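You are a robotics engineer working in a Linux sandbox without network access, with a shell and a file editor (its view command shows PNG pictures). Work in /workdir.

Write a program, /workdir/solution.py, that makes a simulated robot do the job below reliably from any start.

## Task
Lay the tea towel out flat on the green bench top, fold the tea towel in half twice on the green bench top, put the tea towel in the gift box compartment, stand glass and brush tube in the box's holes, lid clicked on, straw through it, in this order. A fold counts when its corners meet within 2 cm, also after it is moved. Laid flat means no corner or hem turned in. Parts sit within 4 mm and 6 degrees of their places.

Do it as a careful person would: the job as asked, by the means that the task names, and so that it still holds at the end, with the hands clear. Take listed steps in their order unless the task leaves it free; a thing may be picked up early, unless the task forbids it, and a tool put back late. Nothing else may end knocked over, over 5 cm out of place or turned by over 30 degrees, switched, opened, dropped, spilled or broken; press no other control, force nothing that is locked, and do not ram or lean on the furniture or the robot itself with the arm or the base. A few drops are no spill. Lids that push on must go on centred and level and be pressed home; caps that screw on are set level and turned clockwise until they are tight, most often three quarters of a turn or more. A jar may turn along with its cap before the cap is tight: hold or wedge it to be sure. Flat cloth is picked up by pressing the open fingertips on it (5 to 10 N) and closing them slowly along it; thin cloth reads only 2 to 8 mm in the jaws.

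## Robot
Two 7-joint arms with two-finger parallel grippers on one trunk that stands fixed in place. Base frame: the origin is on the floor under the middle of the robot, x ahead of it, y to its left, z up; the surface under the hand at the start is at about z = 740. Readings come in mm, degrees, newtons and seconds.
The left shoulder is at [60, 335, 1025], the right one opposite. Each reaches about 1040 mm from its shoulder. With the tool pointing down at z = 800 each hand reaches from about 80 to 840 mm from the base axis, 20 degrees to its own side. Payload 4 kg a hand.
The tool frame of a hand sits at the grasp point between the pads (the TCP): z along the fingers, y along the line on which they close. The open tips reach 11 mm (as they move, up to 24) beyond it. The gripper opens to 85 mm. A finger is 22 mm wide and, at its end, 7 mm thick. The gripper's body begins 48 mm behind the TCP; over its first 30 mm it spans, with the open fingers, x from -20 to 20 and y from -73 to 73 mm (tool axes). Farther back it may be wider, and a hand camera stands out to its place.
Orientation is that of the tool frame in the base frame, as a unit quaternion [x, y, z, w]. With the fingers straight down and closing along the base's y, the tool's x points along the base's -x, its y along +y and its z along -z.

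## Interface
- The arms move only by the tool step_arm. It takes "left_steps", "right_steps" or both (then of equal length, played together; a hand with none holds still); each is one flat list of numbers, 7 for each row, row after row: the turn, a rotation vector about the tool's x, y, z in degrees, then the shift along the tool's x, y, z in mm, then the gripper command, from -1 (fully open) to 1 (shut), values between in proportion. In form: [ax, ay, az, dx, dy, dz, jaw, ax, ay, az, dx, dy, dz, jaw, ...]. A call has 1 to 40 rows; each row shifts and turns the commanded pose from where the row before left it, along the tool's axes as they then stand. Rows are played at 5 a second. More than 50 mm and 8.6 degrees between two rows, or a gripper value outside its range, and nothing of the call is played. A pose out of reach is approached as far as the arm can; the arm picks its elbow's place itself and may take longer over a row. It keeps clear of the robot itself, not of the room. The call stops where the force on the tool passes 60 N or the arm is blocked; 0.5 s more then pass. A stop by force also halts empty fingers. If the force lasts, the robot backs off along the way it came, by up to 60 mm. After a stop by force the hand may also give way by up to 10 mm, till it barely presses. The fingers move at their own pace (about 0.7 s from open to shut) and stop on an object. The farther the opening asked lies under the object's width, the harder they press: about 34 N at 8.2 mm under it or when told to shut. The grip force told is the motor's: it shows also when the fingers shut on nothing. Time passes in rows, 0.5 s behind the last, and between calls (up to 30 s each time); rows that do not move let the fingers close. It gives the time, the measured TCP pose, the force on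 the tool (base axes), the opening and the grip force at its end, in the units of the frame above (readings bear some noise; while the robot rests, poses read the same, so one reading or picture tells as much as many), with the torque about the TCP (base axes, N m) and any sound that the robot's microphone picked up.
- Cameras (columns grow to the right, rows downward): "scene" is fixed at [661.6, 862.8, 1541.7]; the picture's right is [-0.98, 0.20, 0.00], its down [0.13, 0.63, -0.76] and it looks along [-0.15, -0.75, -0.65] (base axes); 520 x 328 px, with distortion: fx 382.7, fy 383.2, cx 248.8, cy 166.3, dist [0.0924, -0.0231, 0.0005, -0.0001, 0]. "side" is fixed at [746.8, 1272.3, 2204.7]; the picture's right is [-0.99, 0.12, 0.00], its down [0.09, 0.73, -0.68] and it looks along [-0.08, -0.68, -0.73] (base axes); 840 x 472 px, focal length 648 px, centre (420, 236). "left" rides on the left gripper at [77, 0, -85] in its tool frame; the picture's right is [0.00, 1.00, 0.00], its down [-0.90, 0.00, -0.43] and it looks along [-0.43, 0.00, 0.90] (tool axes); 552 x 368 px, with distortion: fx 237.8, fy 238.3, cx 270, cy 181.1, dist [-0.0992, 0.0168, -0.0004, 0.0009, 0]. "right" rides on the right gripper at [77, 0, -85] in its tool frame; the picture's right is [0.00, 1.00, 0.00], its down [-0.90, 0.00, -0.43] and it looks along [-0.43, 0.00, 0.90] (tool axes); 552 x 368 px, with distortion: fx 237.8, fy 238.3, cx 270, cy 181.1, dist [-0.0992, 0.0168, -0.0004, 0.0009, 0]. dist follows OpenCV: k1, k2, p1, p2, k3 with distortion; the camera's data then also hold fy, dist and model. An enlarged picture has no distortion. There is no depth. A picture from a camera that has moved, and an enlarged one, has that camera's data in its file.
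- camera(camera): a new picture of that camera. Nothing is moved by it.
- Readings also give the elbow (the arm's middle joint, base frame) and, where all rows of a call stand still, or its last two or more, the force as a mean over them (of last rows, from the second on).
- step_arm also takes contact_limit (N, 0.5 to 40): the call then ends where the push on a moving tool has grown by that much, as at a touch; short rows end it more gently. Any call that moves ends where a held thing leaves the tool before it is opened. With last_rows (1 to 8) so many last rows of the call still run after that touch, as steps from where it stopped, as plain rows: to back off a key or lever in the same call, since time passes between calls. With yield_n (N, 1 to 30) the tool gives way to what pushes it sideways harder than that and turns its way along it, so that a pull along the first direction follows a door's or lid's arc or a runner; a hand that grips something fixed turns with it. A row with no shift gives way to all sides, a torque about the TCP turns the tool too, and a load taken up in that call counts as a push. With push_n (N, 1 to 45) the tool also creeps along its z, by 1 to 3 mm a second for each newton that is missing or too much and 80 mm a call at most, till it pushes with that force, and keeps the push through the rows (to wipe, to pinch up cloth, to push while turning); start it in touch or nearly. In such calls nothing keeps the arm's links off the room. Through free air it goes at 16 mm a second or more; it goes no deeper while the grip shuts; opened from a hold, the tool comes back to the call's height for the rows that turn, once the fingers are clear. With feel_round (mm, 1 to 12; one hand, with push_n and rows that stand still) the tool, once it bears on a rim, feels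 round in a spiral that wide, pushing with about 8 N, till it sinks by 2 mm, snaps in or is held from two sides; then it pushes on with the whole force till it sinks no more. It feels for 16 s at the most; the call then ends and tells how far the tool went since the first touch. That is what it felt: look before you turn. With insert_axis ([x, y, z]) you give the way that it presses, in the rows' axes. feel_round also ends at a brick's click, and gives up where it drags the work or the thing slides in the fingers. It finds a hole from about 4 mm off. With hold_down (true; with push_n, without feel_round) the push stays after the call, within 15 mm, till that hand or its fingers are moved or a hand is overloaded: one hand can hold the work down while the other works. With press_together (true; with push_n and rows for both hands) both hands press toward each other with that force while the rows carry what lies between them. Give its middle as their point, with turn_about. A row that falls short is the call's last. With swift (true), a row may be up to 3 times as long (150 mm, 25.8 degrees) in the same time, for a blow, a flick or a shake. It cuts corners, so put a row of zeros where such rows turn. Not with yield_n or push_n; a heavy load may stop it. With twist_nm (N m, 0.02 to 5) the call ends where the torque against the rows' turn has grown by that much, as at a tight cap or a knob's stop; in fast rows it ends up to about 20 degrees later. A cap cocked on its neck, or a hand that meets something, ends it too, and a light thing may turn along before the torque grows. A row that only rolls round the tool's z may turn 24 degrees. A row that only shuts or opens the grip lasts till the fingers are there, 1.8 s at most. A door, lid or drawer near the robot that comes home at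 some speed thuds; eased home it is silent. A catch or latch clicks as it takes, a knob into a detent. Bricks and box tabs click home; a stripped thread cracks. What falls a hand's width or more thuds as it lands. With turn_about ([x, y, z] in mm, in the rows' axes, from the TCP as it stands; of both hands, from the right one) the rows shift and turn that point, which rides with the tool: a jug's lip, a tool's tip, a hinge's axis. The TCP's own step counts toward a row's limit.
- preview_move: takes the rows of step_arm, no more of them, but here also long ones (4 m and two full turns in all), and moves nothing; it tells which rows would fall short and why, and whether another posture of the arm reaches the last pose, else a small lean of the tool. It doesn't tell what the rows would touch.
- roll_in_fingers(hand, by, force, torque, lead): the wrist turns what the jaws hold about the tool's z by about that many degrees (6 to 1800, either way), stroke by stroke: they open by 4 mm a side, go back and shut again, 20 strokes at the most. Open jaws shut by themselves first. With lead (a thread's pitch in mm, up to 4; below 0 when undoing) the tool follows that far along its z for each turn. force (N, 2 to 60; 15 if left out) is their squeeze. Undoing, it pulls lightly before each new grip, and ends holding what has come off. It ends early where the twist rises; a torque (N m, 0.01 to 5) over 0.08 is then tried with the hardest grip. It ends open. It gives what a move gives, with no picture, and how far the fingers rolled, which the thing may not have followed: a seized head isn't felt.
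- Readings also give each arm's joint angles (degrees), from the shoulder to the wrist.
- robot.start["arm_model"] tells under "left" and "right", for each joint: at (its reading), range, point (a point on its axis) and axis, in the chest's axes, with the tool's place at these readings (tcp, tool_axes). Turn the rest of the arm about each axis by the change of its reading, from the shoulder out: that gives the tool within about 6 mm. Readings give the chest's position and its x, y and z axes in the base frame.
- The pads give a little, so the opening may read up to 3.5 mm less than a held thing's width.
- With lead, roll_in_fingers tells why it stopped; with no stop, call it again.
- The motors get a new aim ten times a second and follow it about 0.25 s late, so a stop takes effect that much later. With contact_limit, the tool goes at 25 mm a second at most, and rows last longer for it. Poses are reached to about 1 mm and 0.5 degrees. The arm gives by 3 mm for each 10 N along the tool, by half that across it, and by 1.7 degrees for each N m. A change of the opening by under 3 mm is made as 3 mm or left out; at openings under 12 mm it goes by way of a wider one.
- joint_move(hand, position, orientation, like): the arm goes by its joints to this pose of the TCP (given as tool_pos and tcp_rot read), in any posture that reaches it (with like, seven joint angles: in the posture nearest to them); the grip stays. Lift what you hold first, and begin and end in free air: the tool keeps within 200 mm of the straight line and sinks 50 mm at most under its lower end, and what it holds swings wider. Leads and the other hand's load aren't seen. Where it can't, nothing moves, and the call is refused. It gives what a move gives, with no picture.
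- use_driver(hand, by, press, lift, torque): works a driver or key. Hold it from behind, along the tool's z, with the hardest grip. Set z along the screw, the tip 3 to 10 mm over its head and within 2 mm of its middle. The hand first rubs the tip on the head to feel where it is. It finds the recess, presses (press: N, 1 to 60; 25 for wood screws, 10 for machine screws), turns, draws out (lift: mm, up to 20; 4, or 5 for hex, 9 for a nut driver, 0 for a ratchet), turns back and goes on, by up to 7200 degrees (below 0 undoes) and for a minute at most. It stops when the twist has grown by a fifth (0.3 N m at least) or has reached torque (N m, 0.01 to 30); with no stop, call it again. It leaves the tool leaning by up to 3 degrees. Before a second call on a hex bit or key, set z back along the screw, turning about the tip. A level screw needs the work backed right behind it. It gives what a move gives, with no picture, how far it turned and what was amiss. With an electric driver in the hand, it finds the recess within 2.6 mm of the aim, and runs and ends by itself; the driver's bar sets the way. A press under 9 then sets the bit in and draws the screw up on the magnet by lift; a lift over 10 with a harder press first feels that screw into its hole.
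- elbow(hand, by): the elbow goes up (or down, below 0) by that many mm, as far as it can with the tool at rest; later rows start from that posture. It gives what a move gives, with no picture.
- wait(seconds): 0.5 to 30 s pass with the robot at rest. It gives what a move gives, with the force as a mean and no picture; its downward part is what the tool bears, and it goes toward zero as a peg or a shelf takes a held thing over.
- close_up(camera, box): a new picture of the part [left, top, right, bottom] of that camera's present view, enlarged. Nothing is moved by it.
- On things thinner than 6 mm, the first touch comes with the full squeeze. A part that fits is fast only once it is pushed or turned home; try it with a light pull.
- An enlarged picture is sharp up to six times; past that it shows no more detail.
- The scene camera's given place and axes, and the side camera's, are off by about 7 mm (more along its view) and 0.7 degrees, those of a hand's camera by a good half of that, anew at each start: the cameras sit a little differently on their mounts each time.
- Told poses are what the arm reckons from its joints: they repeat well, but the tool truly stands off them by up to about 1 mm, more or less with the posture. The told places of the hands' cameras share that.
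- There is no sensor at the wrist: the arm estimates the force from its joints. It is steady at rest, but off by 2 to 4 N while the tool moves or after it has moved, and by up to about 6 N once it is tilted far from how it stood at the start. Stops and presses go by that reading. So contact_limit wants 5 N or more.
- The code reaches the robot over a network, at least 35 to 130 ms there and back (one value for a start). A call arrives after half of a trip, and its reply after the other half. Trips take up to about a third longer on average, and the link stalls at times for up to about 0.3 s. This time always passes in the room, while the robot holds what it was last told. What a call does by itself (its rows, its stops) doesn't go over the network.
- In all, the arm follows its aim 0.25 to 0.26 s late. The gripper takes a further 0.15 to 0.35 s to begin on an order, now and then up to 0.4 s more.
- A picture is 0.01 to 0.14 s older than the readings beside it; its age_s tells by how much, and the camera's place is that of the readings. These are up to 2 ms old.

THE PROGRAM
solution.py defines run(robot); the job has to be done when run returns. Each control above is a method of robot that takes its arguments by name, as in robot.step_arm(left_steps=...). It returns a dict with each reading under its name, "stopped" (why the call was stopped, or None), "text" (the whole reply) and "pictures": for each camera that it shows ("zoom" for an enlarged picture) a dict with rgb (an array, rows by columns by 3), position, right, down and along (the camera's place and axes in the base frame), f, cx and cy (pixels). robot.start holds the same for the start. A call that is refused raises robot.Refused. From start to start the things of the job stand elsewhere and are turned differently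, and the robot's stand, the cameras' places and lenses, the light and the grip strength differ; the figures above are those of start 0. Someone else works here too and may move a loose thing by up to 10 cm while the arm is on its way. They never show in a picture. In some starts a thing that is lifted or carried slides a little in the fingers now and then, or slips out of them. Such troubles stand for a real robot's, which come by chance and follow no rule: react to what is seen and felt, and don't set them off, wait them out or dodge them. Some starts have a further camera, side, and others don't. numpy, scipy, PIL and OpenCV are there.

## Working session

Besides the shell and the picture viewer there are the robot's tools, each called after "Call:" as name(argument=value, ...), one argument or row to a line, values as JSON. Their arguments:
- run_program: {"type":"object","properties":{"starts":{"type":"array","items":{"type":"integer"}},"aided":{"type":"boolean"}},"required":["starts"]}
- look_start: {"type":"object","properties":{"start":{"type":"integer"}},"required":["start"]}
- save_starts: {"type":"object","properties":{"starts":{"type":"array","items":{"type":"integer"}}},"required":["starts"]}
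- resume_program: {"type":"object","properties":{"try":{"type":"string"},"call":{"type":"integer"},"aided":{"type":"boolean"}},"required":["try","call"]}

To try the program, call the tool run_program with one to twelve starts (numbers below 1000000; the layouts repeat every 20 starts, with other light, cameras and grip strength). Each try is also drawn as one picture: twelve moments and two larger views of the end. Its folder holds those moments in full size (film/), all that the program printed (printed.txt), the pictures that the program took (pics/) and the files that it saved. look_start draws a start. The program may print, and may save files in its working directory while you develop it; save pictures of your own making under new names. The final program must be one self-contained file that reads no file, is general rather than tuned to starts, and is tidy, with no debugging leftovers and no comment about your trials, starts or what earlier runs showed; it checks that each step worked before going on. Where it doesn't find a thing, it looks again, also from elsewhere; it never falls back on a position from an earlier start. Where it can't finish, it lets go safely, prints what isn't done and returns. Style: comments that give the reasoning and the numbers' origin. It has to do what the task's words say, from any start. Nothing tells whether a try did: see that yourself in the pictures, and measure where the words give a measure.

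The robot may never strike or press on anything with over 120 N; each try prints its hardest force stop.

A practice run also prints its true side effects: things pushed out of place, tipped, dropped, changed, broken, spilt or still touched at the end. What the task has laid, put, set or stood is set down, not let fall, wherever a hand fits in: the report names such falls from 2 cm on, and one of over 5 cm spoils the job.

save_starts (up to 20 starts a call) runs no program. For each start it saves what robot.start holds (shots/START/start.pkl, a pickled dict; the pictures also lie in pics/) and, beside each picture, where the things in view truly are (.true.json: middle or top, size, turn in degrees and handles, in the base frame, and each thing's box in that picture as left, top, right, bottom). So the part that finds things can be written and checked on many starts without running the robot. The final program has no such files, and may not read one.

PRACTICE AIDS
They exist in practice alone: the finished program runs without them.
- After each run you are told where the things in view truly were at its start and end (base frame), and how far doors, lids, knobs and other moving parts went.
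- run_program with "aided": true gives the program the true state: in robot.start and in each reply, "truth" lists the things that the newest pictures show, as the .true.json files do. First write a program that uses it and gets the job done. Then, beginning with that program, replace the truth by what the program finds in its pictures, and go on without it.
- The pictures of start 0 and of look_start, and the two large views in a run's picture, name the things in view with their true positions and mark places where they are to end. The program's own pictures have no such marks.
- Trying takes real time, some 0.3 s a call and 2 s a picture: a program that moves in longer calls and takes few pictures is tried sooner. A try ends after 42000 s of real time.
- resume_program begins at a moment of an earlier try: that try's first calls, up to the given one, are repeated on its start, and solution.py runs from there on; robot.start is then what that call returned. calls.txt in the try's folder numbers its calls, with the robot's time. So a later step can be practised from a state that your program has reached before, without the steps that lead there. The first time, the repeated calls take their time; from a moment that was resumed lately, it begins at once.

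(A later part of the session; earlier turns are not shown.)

```bash
cd /workdir; ls; cat f/build.sh; wc -l f/*.py; cat f/g_cloth.py
```

```text
__pycache__
dev
f
f022
f023
f027
f028
f029
f038
pics
runs
shots
solution.py
start0
v
#!/bin/bash
# usage: build.sh tail [python lines]
cd /workdir/f; (cat [a-s]_*.py $1.py; echo "$2") > ../solution.py; python3 -m py_compile ../solution.py
   57 f/a_head.py
   85 f/b_picture.py
  178 f/c_arms.py
  171 f/d_eyes.py
   63 f/e_scene.py
  106 f/f_towel.py
  224 f/g_cloth.py
  412 f/g_steps.py
  231 f/h_rigid.py
   48 f/i_job.py
   27 f/t_exp2.py
    6 f/t_lay.py
   78 f/t_res.py
    5 f/t_rigid.py
    5 f/t_run.py
 1696 total
# ---------------------------------------------------------------- handling cloth

X, Y = np.array([1., 0.]), np.array([0., 1.])


def tip_aim(hand, xy, height, yaw, opening=0., lean=(0., 0.), way=None, reach=WRIST_REACH):
    """The aim that puts the fingertips' lowest edge at xy, height over the bench. The hand leans further
    along way if the reach asks for it."""
    lean = lean_to_reach(hand, np.array([*xy, BENCH + 24 + height]), lean, way, reach)
    tip = np.array([*xy, BENCH + height + 9 * np.sin(np.radians(length(lean)))])
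    return np.array([*(tip - tip_length(opening) * finger_axis(lean)), yaw, *lean, opening])


def level_way(hand, xy, yaw):
    """The way in which a hand can lean for reach while both its fingertips stay level."""
    return toward(yaw) * np.sign(toward(yaw) @ (xy - SHOULDER[hand][:2]))


def with_jaw(aim, opening):
    """The gripper lags a row behind the arm, so it is often told the next row's opening."""
    return np.r_[aim[:6], opening]


def between(keys, parts):
    keys = np.array(keys, float)
    return [a + (b - a) * (i + 1) / parts for a, b in zip(keys, keys[1:]) for i in range(parts)]


def hover(arms, aims):
    """Brings hands to these aims from above; if they come from afar, then over the height of the straw."""
    paths = {}
    for hand, aim in aims.items():
        arms.unwind(hand)
        now = arms.aim[hand]
        clear = 950 if length(aim[:2] - now[:2]) > 200 and min(aim[1], now[1]) < 280 else 810
        paths[hand] = [raised(hand, now, clear), raised(hand, aim, clear), aim]
    arms.move(keep=True, **paths)


def holds(arms, hand):
    """Two layers read 2 to 3 mm in the jaws and four about 5; empty jaws read under 0.7."""
    return arms.aim[hand][6] == 0 and 0.9 < arms.opening(hand) < 25


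# The middle between the fingertips goes from start to end while they shut from the opening; level
# is the height of what the cloth lies on.
Pinch = namedtuple('Pinch', 'start end yaw opening level', defaults=[0])
PRESS = 2.4  # mm under the bench's top, which gives 5 to 10 N


def tip_pinch(tip, way, yaw, more):
    """Takes a corner that points along way from both its sides."""
    at = tip - (24 + 5 * more) * way
    return Pinch(at, at, yaw, 58 + 8 * more)


def hem_pinch(corner, along, inward, usual_yaw, more):
    """Takes a hem beside its corner. The outer finger starts on the bench and pushes the hem up against
    the inner one, which stays where it is."""
    opening = 52 + 8 * more
    start = corner + 23 * along + (opening / 2 - 6) * inward
    return Pinch(start, start + (opening / 2 - 4) * inward, nearest(heading(along), usual_yaw, 180), opening)


def pinch_aim(hand, spot, opening, height):
    travel, tilt = spot.end - spot.start, np.zeros(2)
    if length(travel):  # the outer finger has to be the lower one; the tilt also adds some reach
        tilt = lean_to_reach(hand, np.array([*spot.end, BENCH + 24]), 2 * unit(travel), travel, 724)
        outward = unit(travel) @ unit(spot.end - SHOULDER[hand][:2]) > 0.7
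        tilt = unit(tilt) * min(length(tilt), 7 if outward else 2)
    at = spot.start + travel * min(1, (spot.opening - opening) / (spot.opening - 4))
    height += spot.level + 0.6 * np.radians(length(tilt)) * max(0, opening / 2 - 9)
    return tip_aim(hand, at, height, spot.yaw, opening, tilt, level_way(hand, spot.start, spot.yaw), 724)


def pinch(arms, spots):
    """Presses the open fingertips on the cloth, shuts them along it and lifts a little. Gives the hands that missed."""
    at = lambda height: {hand: pinch_aim(hand, spot, spot.opening, height) for hand, spot in spots.items()}
    hover(arms, at(55))
    arms.move(speed=30, keep=True, **at(9))
    arms.move(speed=6, keep=True, **at(-PRESS))
    f0 = {h: arms.force(h)[2] for h in spots}  #DBG
    count, paths = int(np.ceil((max(spot.opening for spot in spots.values()) - 14) / 11.5)), {}
    for hand, spot in spots.items():
        openings = [*np.linspace(spot.opening, 14, count + 1), 0, 0]
        path = [with_jaw(pinch_aim(hand, spot, a, -PRESS), b) for a, b in zip(openings, openings[1:])]
        # Rows that stand still would wait for the fingers, so each one shifts a little.
        if length(spot.end - spot.start):
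            path[0][:2] += 2 * unit(spot.end - spot.start)
        else:
            for i in range(count + 1):
                path[i][:2] += (2 if i == 0 else (-1) ** i) * toward(spot.yaw)
        paths[hand] = path + [pinch_aim(hand, spot, 0, height) for height in (2 - PRESS, 3, 13, 25)]
    arms.move(**paths)
    for h in spots: log('  PINCH', h, 'OK' if holds(arms, h) else 'MISS', spots[h].start, 'yaw', round(spots[h].yaw), 'W', spots[h].opening, 'lean', arms.aim[h][4:6], 'F', f0[h], 'w', arms.opening(h))  #DBG
    missed = [hand for hand in spots if not holds(arms, hand)]
    if missed:
        arms.move(**{hand: arms.shifted(hand, opening=spots[hand].opening) for hand in missed})
    return missed


def take(arms, spots_for):
    """Pinches at spots_for(0); a hand that misses tries again, with a wider and deeper pinch."""
    todo = list(spots_for(0))
    for more in range(3):
        todo = pinch(arms, {hand: spots_for(more)[hand] for hand in todo})
        if not todo:
            return
    raise Failed('the towel could not be pinched')


def set_down(arms, hand):
    """Lowers the cloth that a hand holds to the bench, opens and rises."""
    xy, aim = arms.tip(hand)[:2], arms.aim[hand]
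    slant = abs(arms.rotation(hand).apply([0, 1, 0])[2]) * 17
    at = lambda height, opening: tip_aim(hand, xy, height, aim[3], opening, aim[4:6])
    arms.move(**{hand: [at(15, 0), at(10, 0), with_jaw(at(10, 0), 34), at(11 + slant, 34), at(21 + slant, 34), at(85, 34)]})


class Line:
    """Both hands as they hold one line of the towel. A pose is x and y of the line's middle, the fingertips'
    height, the heading from the right hand to the left one, their distance, and the angle by which
    the fingers point away from the robot."""

    def __init__(self, arms):
        right, left = arms.tip('right'), arms.tip('left')
        middle, across = (right + left) / 2, (left - right)[:2]
        self.arms, self.span = arms, length(across)
        self.pose = np.array([*middle[:2], middle[2] - BENCH, heading(across), self.span, 0])
        self.yaw = {hand: arms.aim[hand][3] - heading(across) for hand in HANDS}

    def _aim(self, hand, pose, opening=0.):
        xy = pose[:2] + (1 if hand == 'left' else -1) * pose[4] / 2 * toward(pose[3])
        lean = -pose[5] * left_of(toward(pose[3]))
        if hand == 'right':  # close to the trunk its wrist has to keep off the left shoulder
            lean = lean + unit(xy - SHOULDER[hand][:2]) * np.clip((300 - xy[0]) / 4, 0, 25) * np.clip(pose[2] / 120, 0, 1)
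        return tip_aim(hand, xy, pose[2], pose[3] + self.yaw[hand], opening, lean, reach=705)

    def go(self, poses, speed, rest=0):
        paths = {hand: [] for hand in HANDS}
        for pose in poses:
            step = np.nan_to_num(pose - self.pose)
            way = length(step[:3]) + abs(np.radians(step[3])) * self.pose[4] / 2 + abs(step[4]) / 2
            count = int(np.ceil(max(1, way / speed, abs(step[3]) / 7, abs(step[5]) / 7)))
            for hand in HANDS:
                paths[hand] += [self._aim(hand, self.pose + step * (i + 1) / count) for i in range(count)]
            self.pose = self.pose + step
        self.arms.move(speed=49, rest=rest, **paths)
        if not all(holds(self.arms, hand) for hand in HANDS):
            raise Failed('the towel slipped out of the fingers')

    def let_go(self, rows):
        """Each row gives the shift along x, the rise, the opening that the fingers have by then and the one
        they are told."""
        self.arms.move(**{hand: [with_jaw(self._aim(hand, self.pose + [ahead, 0, rise, 0, 0, 0], opening), told)
                                 for ahead, rise, opening, told in rows] for hand in HANDS})


def slide(arms, paths, height):
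    """Presses the open fingertips on the cloth and slides it along the bench. A path is a start and an end,
    each x, y and yaw. All layers under the fingertips move as one."""
    at = lambda hand, p, z: tip_aim(hand, p[:2], z, p[2], 85, way=level_way(hand, np.array(p[:2]), p[2]), reach=705)
    hover(arms, {hand: at(hand, path[0], 60) for hand, path in paths.items()})
    arms.move(speed=30, keep=True, **{hand: at(hand, path[0], 16) for hand, path in paths.items()})
    arms.move(speed=6, keep=True, **{hand: at(hand, path[0], height) for hand, path in paths.items()})
    f0 = [arms.force(h)[2] for h in paths]  #DBG
    steps = [np.subtract(end, start) for start, end in paths.values()]
    count = int(np.ceil(max(max(1, length(step[:2]) / 14, abs(step[2]) / 5) for step in steps)))
    arms.move(keep=True, rest=1, **{hand: [at(hand, p, height) for p in between(path, count)] for hand, path in paths.items()})
    log('  slide', [np.round(p).tolist() for p in paths.values()], 'F', f0, [arms.force(h).tolist() for h in paths])  #DBG
    arms.move(speed=[8, 40], **{hand: [at(hand, path[1], 14), at(hand, path[1], 70)] for hand, path in paths.items()})


def stroke(arms, corners, pulls):
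    """Strokes each corner outward with the shut fingertips, just over the cloth, which unrolls a curled one.
    First they may press on the cloth and pull it so far, which draws out a ridge that runs across."""
    paths, speeds = [], []
    for (corner, out), pull in zip(corners, pulls):
        yaw = nearest(heading(out) + 90, 180 + heading(corner - SHOULDER['left'][:2]), 180)
        keys = [(-58, 45, 45), (-58, 10, 25)] + [(-58, -1.5, 6), (pull - 58, -1.5, 11)] * (pull > 0)
        keys += [(pull - 48, 2.8, 13), (pull + 12, 2.8, 16), (pull + 20, 45, 45)]
        paths += [tip_aim('left', corner + ahead * out, height, yaw) for ahead, height, _ in keys]
        speeds += [speed for *_, speed in keys]
    hover(arms, {'left': paths[0]})
    arms.move(left=paths, speed=speeds)


def pad_aim(point, yaw, lean, opening):
    """For a leaned hand with one finger under the other: the aim that puts the lower pad's tip at a point."""
    across = orientation(yaw, *lean).apply([0, 1, 0])
    tcp = point - tip_length(opening) * finger_axis(lean) + opening / 2 * across * np.sign(across[2])
    return np.array([*tcp, yaw, *lean, opening])


def clamp(arms, at):
    """Takes cloth that stands out over the bench's edge by its faces, which unlike a pinch leaves its layers
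    as they lie. The lower finger comes in well under the cloth, which may droop, rises to at, and the upper one shuts on it."""
    aim = lambda back, rise, opening=80., tilt=57: pad_aim(np.array([at[0] - back, at[1], BENCH + rise]), 270, tilt * X, opening)
    hover(arms, {'left': aim(60, 70, tilt=30)})
    arms.move(left=[aim(65, -5), aim(60, -42)], keep=True)
    arms.move(left=aim(0, -42), speed=14, keep=True)
    arms.move(left=[aim(0, -2, opening) for opening in np.linspace(80, 0, 8)] + [aim(0, rise, 0) for rise in (0, 2, 4)],
              speed=11, keep=True)
    log('  CLAMP', arms.opening('left'), arms.force('left'), [int(q) for q in arms.state['left_joint angles']])  #DBG
    if not holds(arms, 'left'):
        raise Failed("the towel could not be taken at the bench's edge")


def lead(arms, aims, speed, rest=0, **other):
    """Moves the cloth that the left hand holds."""
    arms.move(left=aims, speed=speed, rest=rest, keep=True, **other)
    if not holds(arms, 'left'):
        raise Failed('the towel slipped out of the fingers')


def unclamp(arms):
    """Opens a little and draws the lower finger out from under the cloth."""
    aim, tip = arms.aim['left'].copy(), arms.tip('left')
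    at = lambda back, rise, opening=24: pad_aim(tip + [*(-back * unit(aim[4:6])), rise], aim[3], aim[4:6], opening)
    arms.move(left=[with_jaw(at(0, 2, 0), 24), at(1, 2), at(3, 2), at(10, 3), at(26, 12)], speed=10, keep=True)
    xy, height = arms.tip('left')[:2], arms.tip('left')[2] - BENCH
    arms.move(left=[tip_aim('left', xy, height + up, aim[3], 24, share * aim[4:6]) for up, share in ((40, 0.8), (130, 0))], speed=35)
```

```bash
cd /workdir; cat f/g_steps.py
```

```text
# ---------------------------------------------------------------- the towel's steps
# The towel is worked on the free part of the bench, to the left of box and tray. The distances in
# the paths follow from its size: it hangs about 500 long from a corner, 270 from a long hem, 122
# from its middle line and 190 from its second crease.

CLAMP_Y = 640  # here the robot's stand leaves room under the bench's edge
FLOOR = BENCH + 4  # of the box
SLANT = heading([LONG, SHORT])  # of the towel's diagonal against its long side


class TowelWork:

    def __init__(self, arms, eyes, box, tray):
        self.arms, self.eyes = arms, eyes
        for place in ((300, 660), (260, 620), (350, 700)):
            arms.move(left=view_aim(place, 1080, 180, 12))
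            CFG['tag'] = 'edge'  #DBG
            self.edge = bench_edge(eyes.ahead())
            if self.edge:
                break
        else:
            raise Failed("the bench's edge was not found")
        self.keep_clear_of(box, tray)
        log('edge', self.edge, 'y0', self.y0)  #DBG

    def time_left(self):
        return self.arms.state['time_s'] < CFG['budget']

    def keep_clear_of(self, box, tray):
        self.box, self.tray = box, tray
        self.y0 = max(190, np.vstack([box.corners, tray.corners])[:, 1].max() + 55)  # room for a hand beside them
        self.middle = np.array([self.edge + 225, self.y0 + LONG / 2])  # of the towel when it is laid flat
        self.aside = np.array([self.edge + 150, self.y0 - 280, 1030, -135, 0, 0, 85])  # for the right hand

    def picture(self, centre, height, yaw=180, hand='left', **other):
        """A picture from height over centre. Leaned by 12 degrees, the clear part of the view spans 0.46 times
        the height ahead and back and 0.8 times it to each side. For reach, the hand looks on from further back."""
        for tilt in range(12, 40, 3):
            aim = view_aim(centre + height * np.tan(np.radians(tilt - 12)) * toward(yaw), BENCH + height, yaw, tilt)
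            if length(aim[:3] - WRIST_BACK * finger_axis(aim[4:6]) - SHOULDER[hand]) < WRIST_REACH - 15:
                break
        hover(self.arms, {hand: aim, **other})
        return self.eyes.ahead(hand)

    def look(self, centre, height, z=CLOTH_TOP, overhang=0, **view):
        CFG['tag'] = tag = view.pop('tag')  #DBG
        towel = Towel(self.picture(centre, height, **view), centre, self.edge - overhang, self.box, z)
        t = self.eyes.fresh.get('tea towel'); c = towel.true = t and np.array(t['own_corners'])  #DBG
        log(f'LOOK {NSHOT[0]}', tag, 't', self.arms.state['time_s'], 'real', round(time.time() - T0), towel.seen and ['whole' * towel.whole, round(float(towel.area) / LONG / SHORT, 2), towel.centre.round().tolist(), round(heading(towel.axis)), round(towel.long), round(towel.wide)])  #DBG
        if t: log('     true', c.astype(int).tolist(), 'open', str(t['lies_open']), 'top', t['top_z'], 'sides', [int(length(c[i] - c[(i + 1) % 4])) for i in range(4)], 'diag', int(length(c[0] - c[2])), int(length(c[1] - c[3])))  #DBG
        return towel

    def find(self, near, height=430, **options):
        """The whole towel, seen from about above its middle; looks from higher up and elsewhere if need be."""
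        elsewhere = [(near, 540), ((self.edge + 200, 550), 540), ((self.edge + 450, 550), 500), ((self.edge + 300, 100), 540)]
        for place, high in [(near, height)] + elsewhere:
            towel = self.look(place, high, right=self.aside, **options)
            if towel.seen and not towel.whole:
                towel = self.look(towel.centre, high, **options)
            if towel.seen and towel.whole:
                return towel
        raise Failed('the towel was not found')

    # ------------------------------------------------------------ laying it flat

    def in_reach(self, points):
        """Where the left hand can pinch with its fingers about upright, clear of the box and of the tray's tall parts."""
        def gap(corners):
            centre, axis, long, wide = rectangle(corners)
            return np.linalg.norm(np.maximum(abs((points - centre) @ np.c_[axis, left_of(axis)]) - [long / 2, wide / 2], 0), axis=1)

        distance = np.linalg.norm(points - SHOULDER['left'][:2], axis=1)
        return (distance > 250) & (distance < 715) & (points[:, 0] > self.edge + 15) & (gap(self.box.corners) > 40) & (gap(self.tray.corners) > 85)

    def draw_out(self):
        """Lifts the towel that the left hand holds till it hangs free, and drags it down on the bench, away from
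        the right hand. Gives the way of the drag."""
        arms = self.arms
        start, end = np.array([self.edge + 130, self.y0 + 10]), np.array([min(self.edge + 490, 725), min(self.y0 + 560, 800)])
        along, here = unit(end - start), arms.tip('left')[:2]
        high = lambda xy: tip_aim('left', xy, 548, 180 + heading(along), lean=30 * unit(xy - SHOULDER['left'][:2]))
        # It is hoisted over the free bench, where it does no harm should it slip; from the box, it goes past the tray.
        hoist = [high(here), high(np.array([here[0], self.y0 + 60]))] if here[1] < self.y0 - 70 else [high(start + 140 * along)]
        lead(arms, [arms.lifted('left', BENCH + 150), *hoist], 45)
        lead(arms, high(start + 12 * along), 40, rest=3)
        lead(arms, tip_aim('left', end, 28, 180 + heading(along)), 38)
        return along

    def loosen(self, xy, level):
        """Undoes folds: a pinch on top takes only the uppermost layer, and the others fall open under it."""
        take(self.arms, lambda more: {'left': Pinch(xy, xy, 180 + heading(xy - SHOULDER['left'][:2]), 52 + 8 * more, level)})
        self.draw_out()
        set_down(self.arms, 'left')

    def stretch(self, tip, way, enough):
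        """Draws the towel out by a corner that points along way. If it comes to lie longer than enough, its tail is
        the opposite corner, and the right hand takes that. Else the towel is set down. Gives its length."""
        arms = self.arms
        # The corner has to point to the camera's side, which leads in the drag; else the cloth wraps round the fingers.
        middle = 180 + heading(tip - SHOULDER['left'][:2])  # of the wrist's range
        yaw = np.clip(nearest(180 + heading(way), middle), middle - 155, middle + 155)
        take(arms, lambda more: {'left': tip_pinch(tip, way, yaw, more)})
        along = self.draw_out()
        held = arms.tip('left')[:2]
        near = held - 450 * along
        towel = self.look(near, 330, yaw=heading(near - SHOULDER['right'][:2]) - 180, hand='right', tag='tail')
        tail = towel.farthest(-along) if towel.seen else held
        log('LONG', round(length(tail - held)), tail)  #DBG
        if length(tail - held) < enough:
            set_down(arms, 'left')
        else:
            # The right hand leans here and bears only on its fingertips' rear edges, so it takes hold further in.
            # Turned far from its arm's heading, it would have to lean its wrist against the left shoulder.
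            way, middle = unit(towel.pointing(tail) + unit(tail - held)), heading(tail - SHOULDER['right'][:2]) - 180
            yaw = np.clip(nearest(heading(way), middle, 180), middle - 25, middle + 25)
            take(arms, lambda more: {'right': tip_pinch(tail - 7 * way, way, yaw, more)})
        return length(tail - held)

    def open_up(self):
        """The hands hold a diagonal. Hung from it and dragged down, the towel shows its other corners as two peaks.
        The upper one shares a long hem with one end of the diagonal, and by that hem the towel is laid open.
        Tells whether the left end of the diagonal became the left end of that hem."""
        arms, line = self.arms, Line(self.arms)
        angle, span = 58, min(464, line.span + 12)  # at this heading either hem is in reach
        end = np.array([self.edge + 35, self.y0 + 25]) + span / 2 * toward(angle)
        # Under a taut diagonal the peaks curl and land turned in, so it is slack till they trail on the bench.
        at = lambda back, height, slack: [*(end + back * toward(angle - 90)), height, angle, span - slack, 0]
        line.go([[KEEP, KEEP, 110, KEEP, KEEP, 0], at(335, 280, CFG['slack'])], 40, rest=2)
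        line.go([at(160, 142, CFG['slack']), at(0, 16, 0)], 32)
        set_down(arms, 'left')
        towel = self.look((self.edge + 290, self.y0 + 220), 430, tag='diag')
        if not towel.seen:
            raise Failed('the towel was not found')

        def peak(tip, way):
            ring = [point for point in towel.outline if 345 < length(point - tip) < 445]
            if not ring:
                raise Failed('no third corner was found')
            corner = max(ring, key=lambda point: point @ way)
            log('THIRD', corner, round(length(tip - corner)), towel.true is not None and (towel.true[:, :2] - corner)[np.argmin(np.linalg.norm(towel.true[:, :2] - corner, axis=1))])  #DBG
            return corner, unit(tip - corner)

        # The upper layer shows all its stripes and the lower one few, and the two slant opposite ways.
        left_on_top = towel.stripes_slant(angle) < 0.07
        log('SLANT', round(float(towel.stripes_slant(angle)), 2))  #DBG
        if left_on_top:
            corner, along = peak(arms.tip('right')[:2], toward(angle - 65))
            take(arms, lambda more: {'left': hem_pinch(corner, along, -left_of(along), 240, more)})
        else:
            tip = towel.farthest(toward(angle + 10))
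            way = unit(towel.pointing(tip) + toward(angle))
            corner, along = peak(tip - 24 * way, toward(angle - 115))
            set_down(arms, 'right')
            take(arms, lambda more: {'left': tip_pinch(tip, way, nearest(180 + heading(way), 240), more),
                                     'right': hem_pinch(corner, along, left_of(along), -90, more)})
        self.lay(Line(arms), LONG - 59)
        return not left_on_top

    def lay(self, line, span):
        """Lets the towel hang from a long hem and drags it away from the robot over the bench's edge, which
        turns the lower hem back."""
        at = lambda x, height, tilt=0: [self.edge + x, self.middle[1], height, 90, span, tilt]
        line.go([[KEEP, KEEP, 130, KEEP, KEEP, 0], at(75, 317), at(-30, 307), at(-30, 217)], 38, rest=3)
        # The last of the hem is let go a little over the bench, so that its pinched edge unrolls before it touches.
        line.go([at(65, 202), at(332, *CFG['release'])], 26)
        line.let_go([(0, 0, 0, 36), (2, 0, 24, 72), (4, 0, 48, 72), (6, 0, 72, 72), (10, 40, 72, 72)])

    def smooth(self, towel, tip_was_left, pull):
        """The far corners were held. The one that was held by its tip has left a ridge along the diagonal."""
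        frame = towel.frame(Y)
        corners = [(frame[0], unit(unit(frame[0] - frame[1]) + unit(frame[0] - frame[3]))),
                   (frame[3], unit(unit(frame[3] - frame[2]) + unit(frame[3] - frame[0])))]
        stroke(self.arms, corners if tip_was_left else corners[::-1], [pull, 0])

    def is_flat(self, towel):
        """A flat corner shows a patch of 400 to 570 square mm; a hem that is turned in takes 20 mm off a side."""
        corners = towel.corners(Y)
        sides = np.linalg.norm(corners - np.roll(corners, -1, axis=0), axis=1)
        skew = length(corners[0] - corners[2]) - length(corners[1] - corners[3])
        true = [int(towel.true[np.argmin(np.linalg.norm(towel.true[:, :2] - q, axis=1)), 2] - 740) for q in corners] if towel.true is not None else ''  #DBG
        log('STATE', round(float(towel.area) / LONG / SHORT, 2), 'patches', [int(towel.corner_patch(q)) for q in corners], 'sides', sides.astype(int).tolist(), 'skew', round(skew), 'z', true, 'at', (towel.centre - self.middle).round().tolist())  #DBG
        return (towel.area > 0.97 * LONG * SHORT and min(map(towel.corner_patch, corners)) > 340
                and min(sides[[0, 2]]) > SHORT - 12 and abs(skew) < 20)

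    def lay_flat(self):
        """Looks and takes the step that the towel's state asks for, until it lies flat. Gives its corners:
        right far, right near, left near, left far."""
        near, enough = (self.edge + 210, 450), 468  # its diagonal lies about 490 long from the fingers, a long hem 410
        strokes, lays, short_draws, tip_was_left = 0, 0, 0, False
        while self.time_left():
            towel = self.find(near, tag='state')
            near, share, corners, flat = self.middle, towel.area / (LONG * SHORT), towel.corners(Y), self.is_flat(towel)
            lies_open = share > 0.85 and abs(towel.axis[1]) > 0.85 and length(towel.centre - self.middle) < 70
            if lies_open and share > 0.92 and strokes < 2:
                pull = 22 * (strokes > 0 or lays % 2 == CFG['odd']); log('STROKE', pull)  #DBG
                self.smooth(towel, tip_was_left, pull)
                strokes += 1
                continue
            strokes = 0
            if short_draws > 1 or 0.88 * towel.long * towel.wide < towel.area < 0.6 * LONG * SHORT:
                self.loosen(towel.centre, 2)
                near, short_draws = (self.edge + 350, 620), 0
                continue
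            # Begun at one of its right corners, an open towel comes to lie the other way round, so that the corners
            # which were held hang free. The diagonal stays the same for a while, then the other one is tried.
            tip = corners[int(tip_was_left) ^ (lays % 4 == 3)]
            known = lies_open and self.in_reach(tip[None] - 24 * towel.pointing(tip))[0]
            log('START', 'RF RN'.split()[int(tip_was_left) ^ (lays % 4 == 3)] if known else 'tongue', lies_open)  #DBG
            if not known:
                tip = towel.tongue(self.in_reach)
            needed = 425 if known else enough
            drawn = self.stretch(tip, towel.pointing(tip), needed)
            short_draws = (short_draws + 1) * (drawn < min(435, needed))
            if drawn < needed:
                near, enough = (self.edge + 350, 600), max(enough - 10, 440)
            else:
                CFG['n'] += 1; CFG['slack'] = (32, 55)[CFG['n'] // 2 % 2]; CFG['release'] = ((38, 20), (30, 30), (45, 0))[CFG['n'] % 3]; log('VAR', CFG['slack'], CFG['release'])  #DBG
                tip_was_left, lays = self.open_up(), lays + 1
        raise Failed('the towel does not lie flat')

    # ------------------------------------------------------------ folding

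    def fold_once(self, corners):
        """Lifts the towel by its middle line, so that its halves hang together, and drags them over the bench's
        edge, which keeps their corners from turning in."""
        right, left = corners[:2].mean(0), corners[2:].mean(0)
        along = unit(left - right)
        across = heading(corners[0] - corners[1] + corners[3] - corners[2])
        spots = {'right': (right + 22 * along, across - 90), 'left': (left - 22 * along, across + 270)}
        take(self.arms, lambda more: {hand: Pinch(at, at, yaw, 46) for hand, (at, yaw) in spots.items()})
        line = Line(self.arms)
        y = self.middle[1]
        at = lambda x, height, tilt: [self.edge + x, y, height, 90, line.span - 2, -tilt]
        line.go([[KEEP, KEEP, 160, KEEP, line.span - 2, 0], at(20, 160, 0), at(-34, 155, 0)], 36, rest=3)
        line.go([at(-34, 75, 12), at(40, 55, 25), at(120, 35, 35), at(190, 20, 35), at(215, 12, 35)], 20)
        line.let_go([(0, 0, 0, 26)] + [(0.57 * up, 0.82 * up, 26, 26) for up in (2, 6, 20, 45, 85)])  # along the fingers
        strip = self.find((self.edge + 160, y), 380, tag='fold1')
        k = strip.corners(Y); log('FOLD1', round(strip.long), round(strip.wide), [round(length(k[i] - k[i - 1])) for i in range(4)], 'patches', [int(strip.corner_patch(q)) for q in k[1:3]], strip.true is not None and sorted(np.round(a - b).tolist() for i, a in enumerate(strip.true) for b in strip.true[:i] if length(a - b) < 150))  #DBG
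        # The round of the crease adds about 9 mm; a lower corner that stuck out by 12 mm more would show here.
        upper_corners = min(strip.corner_patch(corner) for corner in strip.corners(Y)[1:3])
        if strip.long > LONG + 22 or strip.wide > SHORT / 2 + 20 or upper_corners < 340:
            raise Failed('the first fold is askew')
        return strip

    def at_edge(self, x, z):
        """The folded towel where it lies before the place for taking it, about x ahead."""
        towel = self.look((x, CLAMP_Y), 400, z, overhang=50, yaw=250, right=self.aside, tag='end')
        return towel if towel.seen and towel.whole else self.find((x, CLAMP_Y), z=z, overhang=50, tag='end')

    def strip_to_edge(self, strip):
        """Slides the strip round, its hems to the left, and on till 24 mm of it stand out over the bench's edge.
        Gives the left corner of that end."""
        yaw = nearest(heading(strip.axis), 90, 180) + 90
        slide(self.arms, {'left': [[*strip.centre, yaw], [self.edge + 290, CLAMP_Y - 20, 90]]}, 0.5)
        x, ends = self.edge + 290, [self.edge + 20, self.edge - 24]  # the first pull also straightens it
        for attempt in range(5):
            strip = self.at_edge(x, CLOTH_TOP)
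            corners = strip.corners(X)[:2]
            axis = rectangle(strip.outline[strip.outline[:, 0] < corners[:, 0].min() + 230])[1]
            middle, along, end = corners.mean(0), toward(nearest(heading(axis), 0, 90)), ends[min(attempt, 1)]
            log('  end', corners.round().tolist(), 'along', heading(along))  #DBG
            # An end that droops seems to reach only just beyond the edge.
            if attempt > 1 and end - 8 < middle[0] < self.edge and abs(middle[1] - CLAMP_Y) < 30:
                return corners[1]
            slide(self.arms, {'left': [[*(middle + 55 * along), 180 + heading(along)], [end + 55, CLAMP_Y, 180]]}, 0.5)
            x = end + LONG / 2
        raise Failed("the towel could not be slid to the bench's edge")

    def fold_again(self, strip):
        """A pinch would shift the layers. So one end of the strip is taken where it stands out over the
        bench's edge, and laid over on the other end."""
        arms, edge = self.arms, self.edge
        beside = 62  # from the hems to the fingers; nearer to them, the corners flop over
        at = np.array([edge - 6, self.strip_to_edge(strip)[1] - beside])
        clamp(arms, at)
        held = lambda xy, height, tilt: tip_aim('left', xy, height, 270, lean=tilt * X)
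        arc = lambda keys: [held(at + ahead * X, height, tilt) for ahead, height, tilt in between(keys, 3)]
        # First back, which draws the other end within reach of a hand that points toward the robot.
        lead(arms, arc([(0, 8, 57), (-64, 60, 55), (-142, 100, 50), (-85, 170, 20), (-10, 165, 0), (95, 110, -12)]), 30, rest=2)
        CFG['tag'] = 'far'  #DBG
        rest = Towel(self.eyes.close(at + 215 * X, BENCH + 7, 125), at + 215 * X, at[0] + 175, z=BENCH + 7)
        if not rest.seen:
            raise Failed("the strip's other end was not found")
        corner = rest.farthest(X + Y)
        end = rest.outline[abs(rest.outline[:, 1] - corner[1] + 35) < 25, 0].max()
        # The flap in the jaws lands about 22 mm beyond them.
        goal = np.array([end - 22, corner[1] - beside - 2.5])
        log('  far', corner, end, 'goal', goal, np.array(self.eyes.fresh.get('tea towel', {}).get('own_corners', 0)).astype(int).tolist())  #DBG
        # The flap has to fall forward, so the hand leans as far as its wrist can follow while it draws out.
        wrist = lambda tilt: length([*(goal + 26 * X), BENCH + 20] - (WRIST_BACK + 24) * finger_axis(-tilt * X) - SHOULDER['left'])
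        tilt = next((tilt for tilt in range(46, 25, -1) if wrist(tilt) < 712), 25)
        lead(arms, arc([(95, 110, -12), (150, 50, -tilt)]), 30)
        lead(arms, held(goal, 10, -tilt), 14)
        CFG['tag'] = 'f2over'; self.eyes.close(arms.tip('left')[:2], 750, 130); log('     over', tilt, arms.tip('left'), np.array(self.eyes.fresh.get('tea towel', {}).get('own_corners', 0)).astype(int).tolist(), [int(q) for q in arms.state['left_joint angles']])  #DBG
        unclamp(arms)
        stack = self.find(corner - [105, 70], 330, z=BENCH + 10, tag='fold2')
        self.report('FOLD2 %d %d patch %d' % (stack.long, stack.wide, stack.corner_patch(stack.corners(X)[2])), stack.true)  #DBG
        CFG['tag'] = 'f2corner'; self.eyes.close(stack.corners(X)[2], 748, 70)  #DBG
        if stack.long > LONG / 2 + 14 or stack.wide > SHORT / 2 + 14 or stack.corner_patch(stack.corners(X)[2]) < 400:
            raise Failed('the second fold is askew')
        return stack

    def peek(self, tag):  #DBG
        CFG['tag'] = tag; self.eyes.close(self.arms.tip('left')[:2], self.arms.tip('left')[2], 110); t = self.eyes.fresh.get('tea towel')  #DBG
        self.report(tag.upper() + ' w %.1f' % self.arms.opening('left'), t and np.array(t['own_corners']))  #DBG

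    def report(self, tag, c):  #DBG
        log(tag, c is not None and ['max', round(max(length(a - b) for a in c for b in c)), 'xy', round(max(length((a - b)[:2]) for a in c for b in c)), (c - [*c[:, :2].mean(0), 740]).round().astype(int).tolist()])  #DBG

    # ------------------------------------------------------------ into the box

    def corners_to_edge(self, stack):
        """Slides the stack round till its four corners stand out over the bench's edge by 34 mm, its diagonal
        square to that. Gives their place, and the stack's middle as it lies from there along and across the stack."""
        turn = 180 - SLANT - nearest(heading(stack.axis), 0, 180)
        slide(self.arms, {'left': [[*stack.centre, 190 - turn / 2], [self.edge + 155, CLAMP_Y, 190 + turn / 2]]}, 1.5)
        for attempt in range(4):
            stack = self.at_edge(self.edge + (100 if attempt else 155), BENCH + 8)
            along = toward(nearest(heading(stack.axis), -SLANT, 180))
            corner = stack.corners(along)[0]
            self.report('STACK %s %d %d %d' % (corner.round(), heading(along), stack.long, stack.wide), stack.true)  #DBG
            if attempt and -42 < corner[0] - self.edge < -12 and abs(corner[1] - CLAMP_Y) < 30:
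                return corner
            offset = 85 * along + 70 * left_of(along)
            goal = [self.edge - 34, CLAMP_Y] + turned(offset, -SLANT - heading(along))
            slide(self.arms, {'left': [[*(corner + offset), 180 + heading(along)], [*goal, 180 - SLANT]]}, 1.5)
        raise Failed("the towel could not be slid to the bench's edge")

    def put_in_box(self, stack):
        """Takes the stack by its four corners, which keeps them together, and drags it down into the compartment."""
        arms = self.arms
        at = np.array([self.edge - 6, self.corners_to_edge(stack)[1]])
        hangs = np.hypot(LONG, SHORT) / 2 - 28
        clamp(arms, at)
        self.peek('clamped')  #DBG
        rise = [(0, 8, 57), (-4, 120, 35), (66, hangs + 90, 10)]
        lead(arms, [tip_aim('left', at + ahead * X, height, 270, lean=tilt * X) for ahead, height, tilt in between(rise, 3)], 40)
        self.keep_clear_of(*survey(arms, self.eyes, 'right'))
        arms.move(right=PARKED)
        # The stack can go in two ways round and either side up: the best has the fingers point away from the shoulder.
        middle, outward = self.box.compartment, heading(self.box.compartment - SHOULDER['left'][:2])
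        along, side = min(((nearest(heading(self.box.axis) + sign * 90, outward), side) for sign in (1, -1) for side in (1, -1)),
                          key=lambda choice: abs(choice[0] + choice[1] * SLANT - outward))
        way, yaw = toward(along + side * SLANT), along + side * (SLANT + 90) + 180
        end = middle + 22 * toward(along) - (hangs - 28) / 2 * way  # off the middle, to leave the hand some room
        log('  carry', 'way', heading(way), 'side', side, 'yaw', yaw, 'end', end)  #DBG
        over = lambda ahead, height, tilt: tip_aim('left', end + ahead * way, height, yaw, lean=tilt * way)
        beside_box = tip_aim('left', np.array([end[0], self.y0 + 100]), hangs + 110, (270 + yaw) / 2)
        lead(arms, [beside_box, over(100, hangs + 110, 10), over(hangs + 45, hangs + 85, 10), over(hangs + 45, hangs + 10, 10)], 40, rest=3)
        self.peek('hang')  #DBG
        keys = [(hangs + 45, hangs + 10, 10), (hangs - 20, hangs + 5, 10), (hangs * 0.55, hangs * 0.55, 22), (25, 38, 33), (0, 18, 33)]
        lead(arms, [over(*key) for key in between(keys, 3)], 22)
        self.peek('laid'); log('  laid', [int(q) for q in arms.state['left_joint angles']], arms.force('left'))  #DBG
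        unclamp(arms)
        stripes = self.stripes_in_box()
        c = np.array(self.eyes.fresh['tea towel']['own_corners']) if 'tea towel' in self.eyes.fresh else None; self.report('BOX', c)  #DBG
        if c is not None: log('     in frame', [np.round(turned(k[:2] - c[:, :2].mean(0), -heading(way))).astype(int).tolist() for k in c], 'corner', np.round(turned(c[:, :2].mean(0) - middle, -along)), 'centre', np.round(turned(self.eyes.fresh['tea towel']['centre'][:2] - middle, -along)), 'top', self.eyes.fresh['tea towel']['top_z'], len(stripes) and np.round(rectangle(stripes)[2:]))  #DBG
        CFG['tag'] = 'boxcorner'; self.eyes.close(end - 20 * way, 752, 70)  #DBG
        if not len(stripes):
            raise Failed('the towel is not in the box')

    def stripes_in_box(self):
        """The points in and close round the compartment that show the towel's red stripes, if there are any to speak of."""
        grid = square(self.box.compartment, 200, 1.)
        CFG['tag'] = 'box'  #DBG
        yaw = 180 + heading(self.box.compartment - SHOULDER['left'][:2])
        red = is_red(self.picture(self.box.compartment, 400, yaw).colour(grid, FLOOR + 8))
        offsets = grid - self.box.compartment
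        red &= (abs(offsets @ self.box.axis) < 125) & (abs(offsets @ left_of(self.box.axis)) < 165)
        return grid[red & (red.sum() > 300)]

    # ------------------------------------------------------------ starting afresh

    def lay_down(self):
        """Lays the towel on the free bench if a hand still holds it, and brings both hands up."""
        arms = self.arms
        holder = next((hand for hand in HANDS if holds(arms, hand)), None)
        rests = {'left': [self.edge + 200, 780, 1050, 180, 0, 0, 85], 'right': PARKED}
        for hand in HANDS:
            if hand != holder:
                arms.move(may_stop=True, **{hand: arms.shifted(hand, opening=max(34, arms.aim[hand][6]))})
                arms.home(hand)
                arms.move(**{hand: rests[hand]})
        if holder:
            at = lambda x, y, height: tip_aim(holder, np.array([self.edge + x, self.y0 + y]), height, 225 if holder == 'left' else -135)
            arms.move(may_stop=True, speed=38, **{holder: [arms.lifted(holder, arms.aim[holder][2] + 80), at(170, 110, 480), at(300, 210, 30)]})
            set_down(arms, holder)
            arms.home(holder)

    def take_out_of_box(self):
        self.keep_clear_of(*survey(self.arms, self.eyes))
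        stripes = self.stripes_in_box()
        if len(stripes):
            offset = turned(rectangle(stripes)[0] - self.box.compartment, -heading(self.box.axis))
            self.loosen(self.box.compartment + turned(offset.clip([-40, -65], [40, 65]), heading(self.box.axis)), 7)


def pack_towel(arms, eyes, box, tray):
    """Whatever step fails, the towel is put down and begun anew."""
    work, trouble = TowelWork(arms, eyes, box, tray), None
    while work.time_left():
        try:
            if trouble:
                work.take_out_of_box()
            return work.put_in_box(work.fold_again(work.fold_once(work.lay_flat())))
        except Failed as error:
            log('FAILED', error, [l.strip().split(', in ')[1] for l in traceback.format_exc().split('\n') if ', in ' in l][1:])  #DBG
            trouble = error
            work.lay_down()
    raise trouble
```

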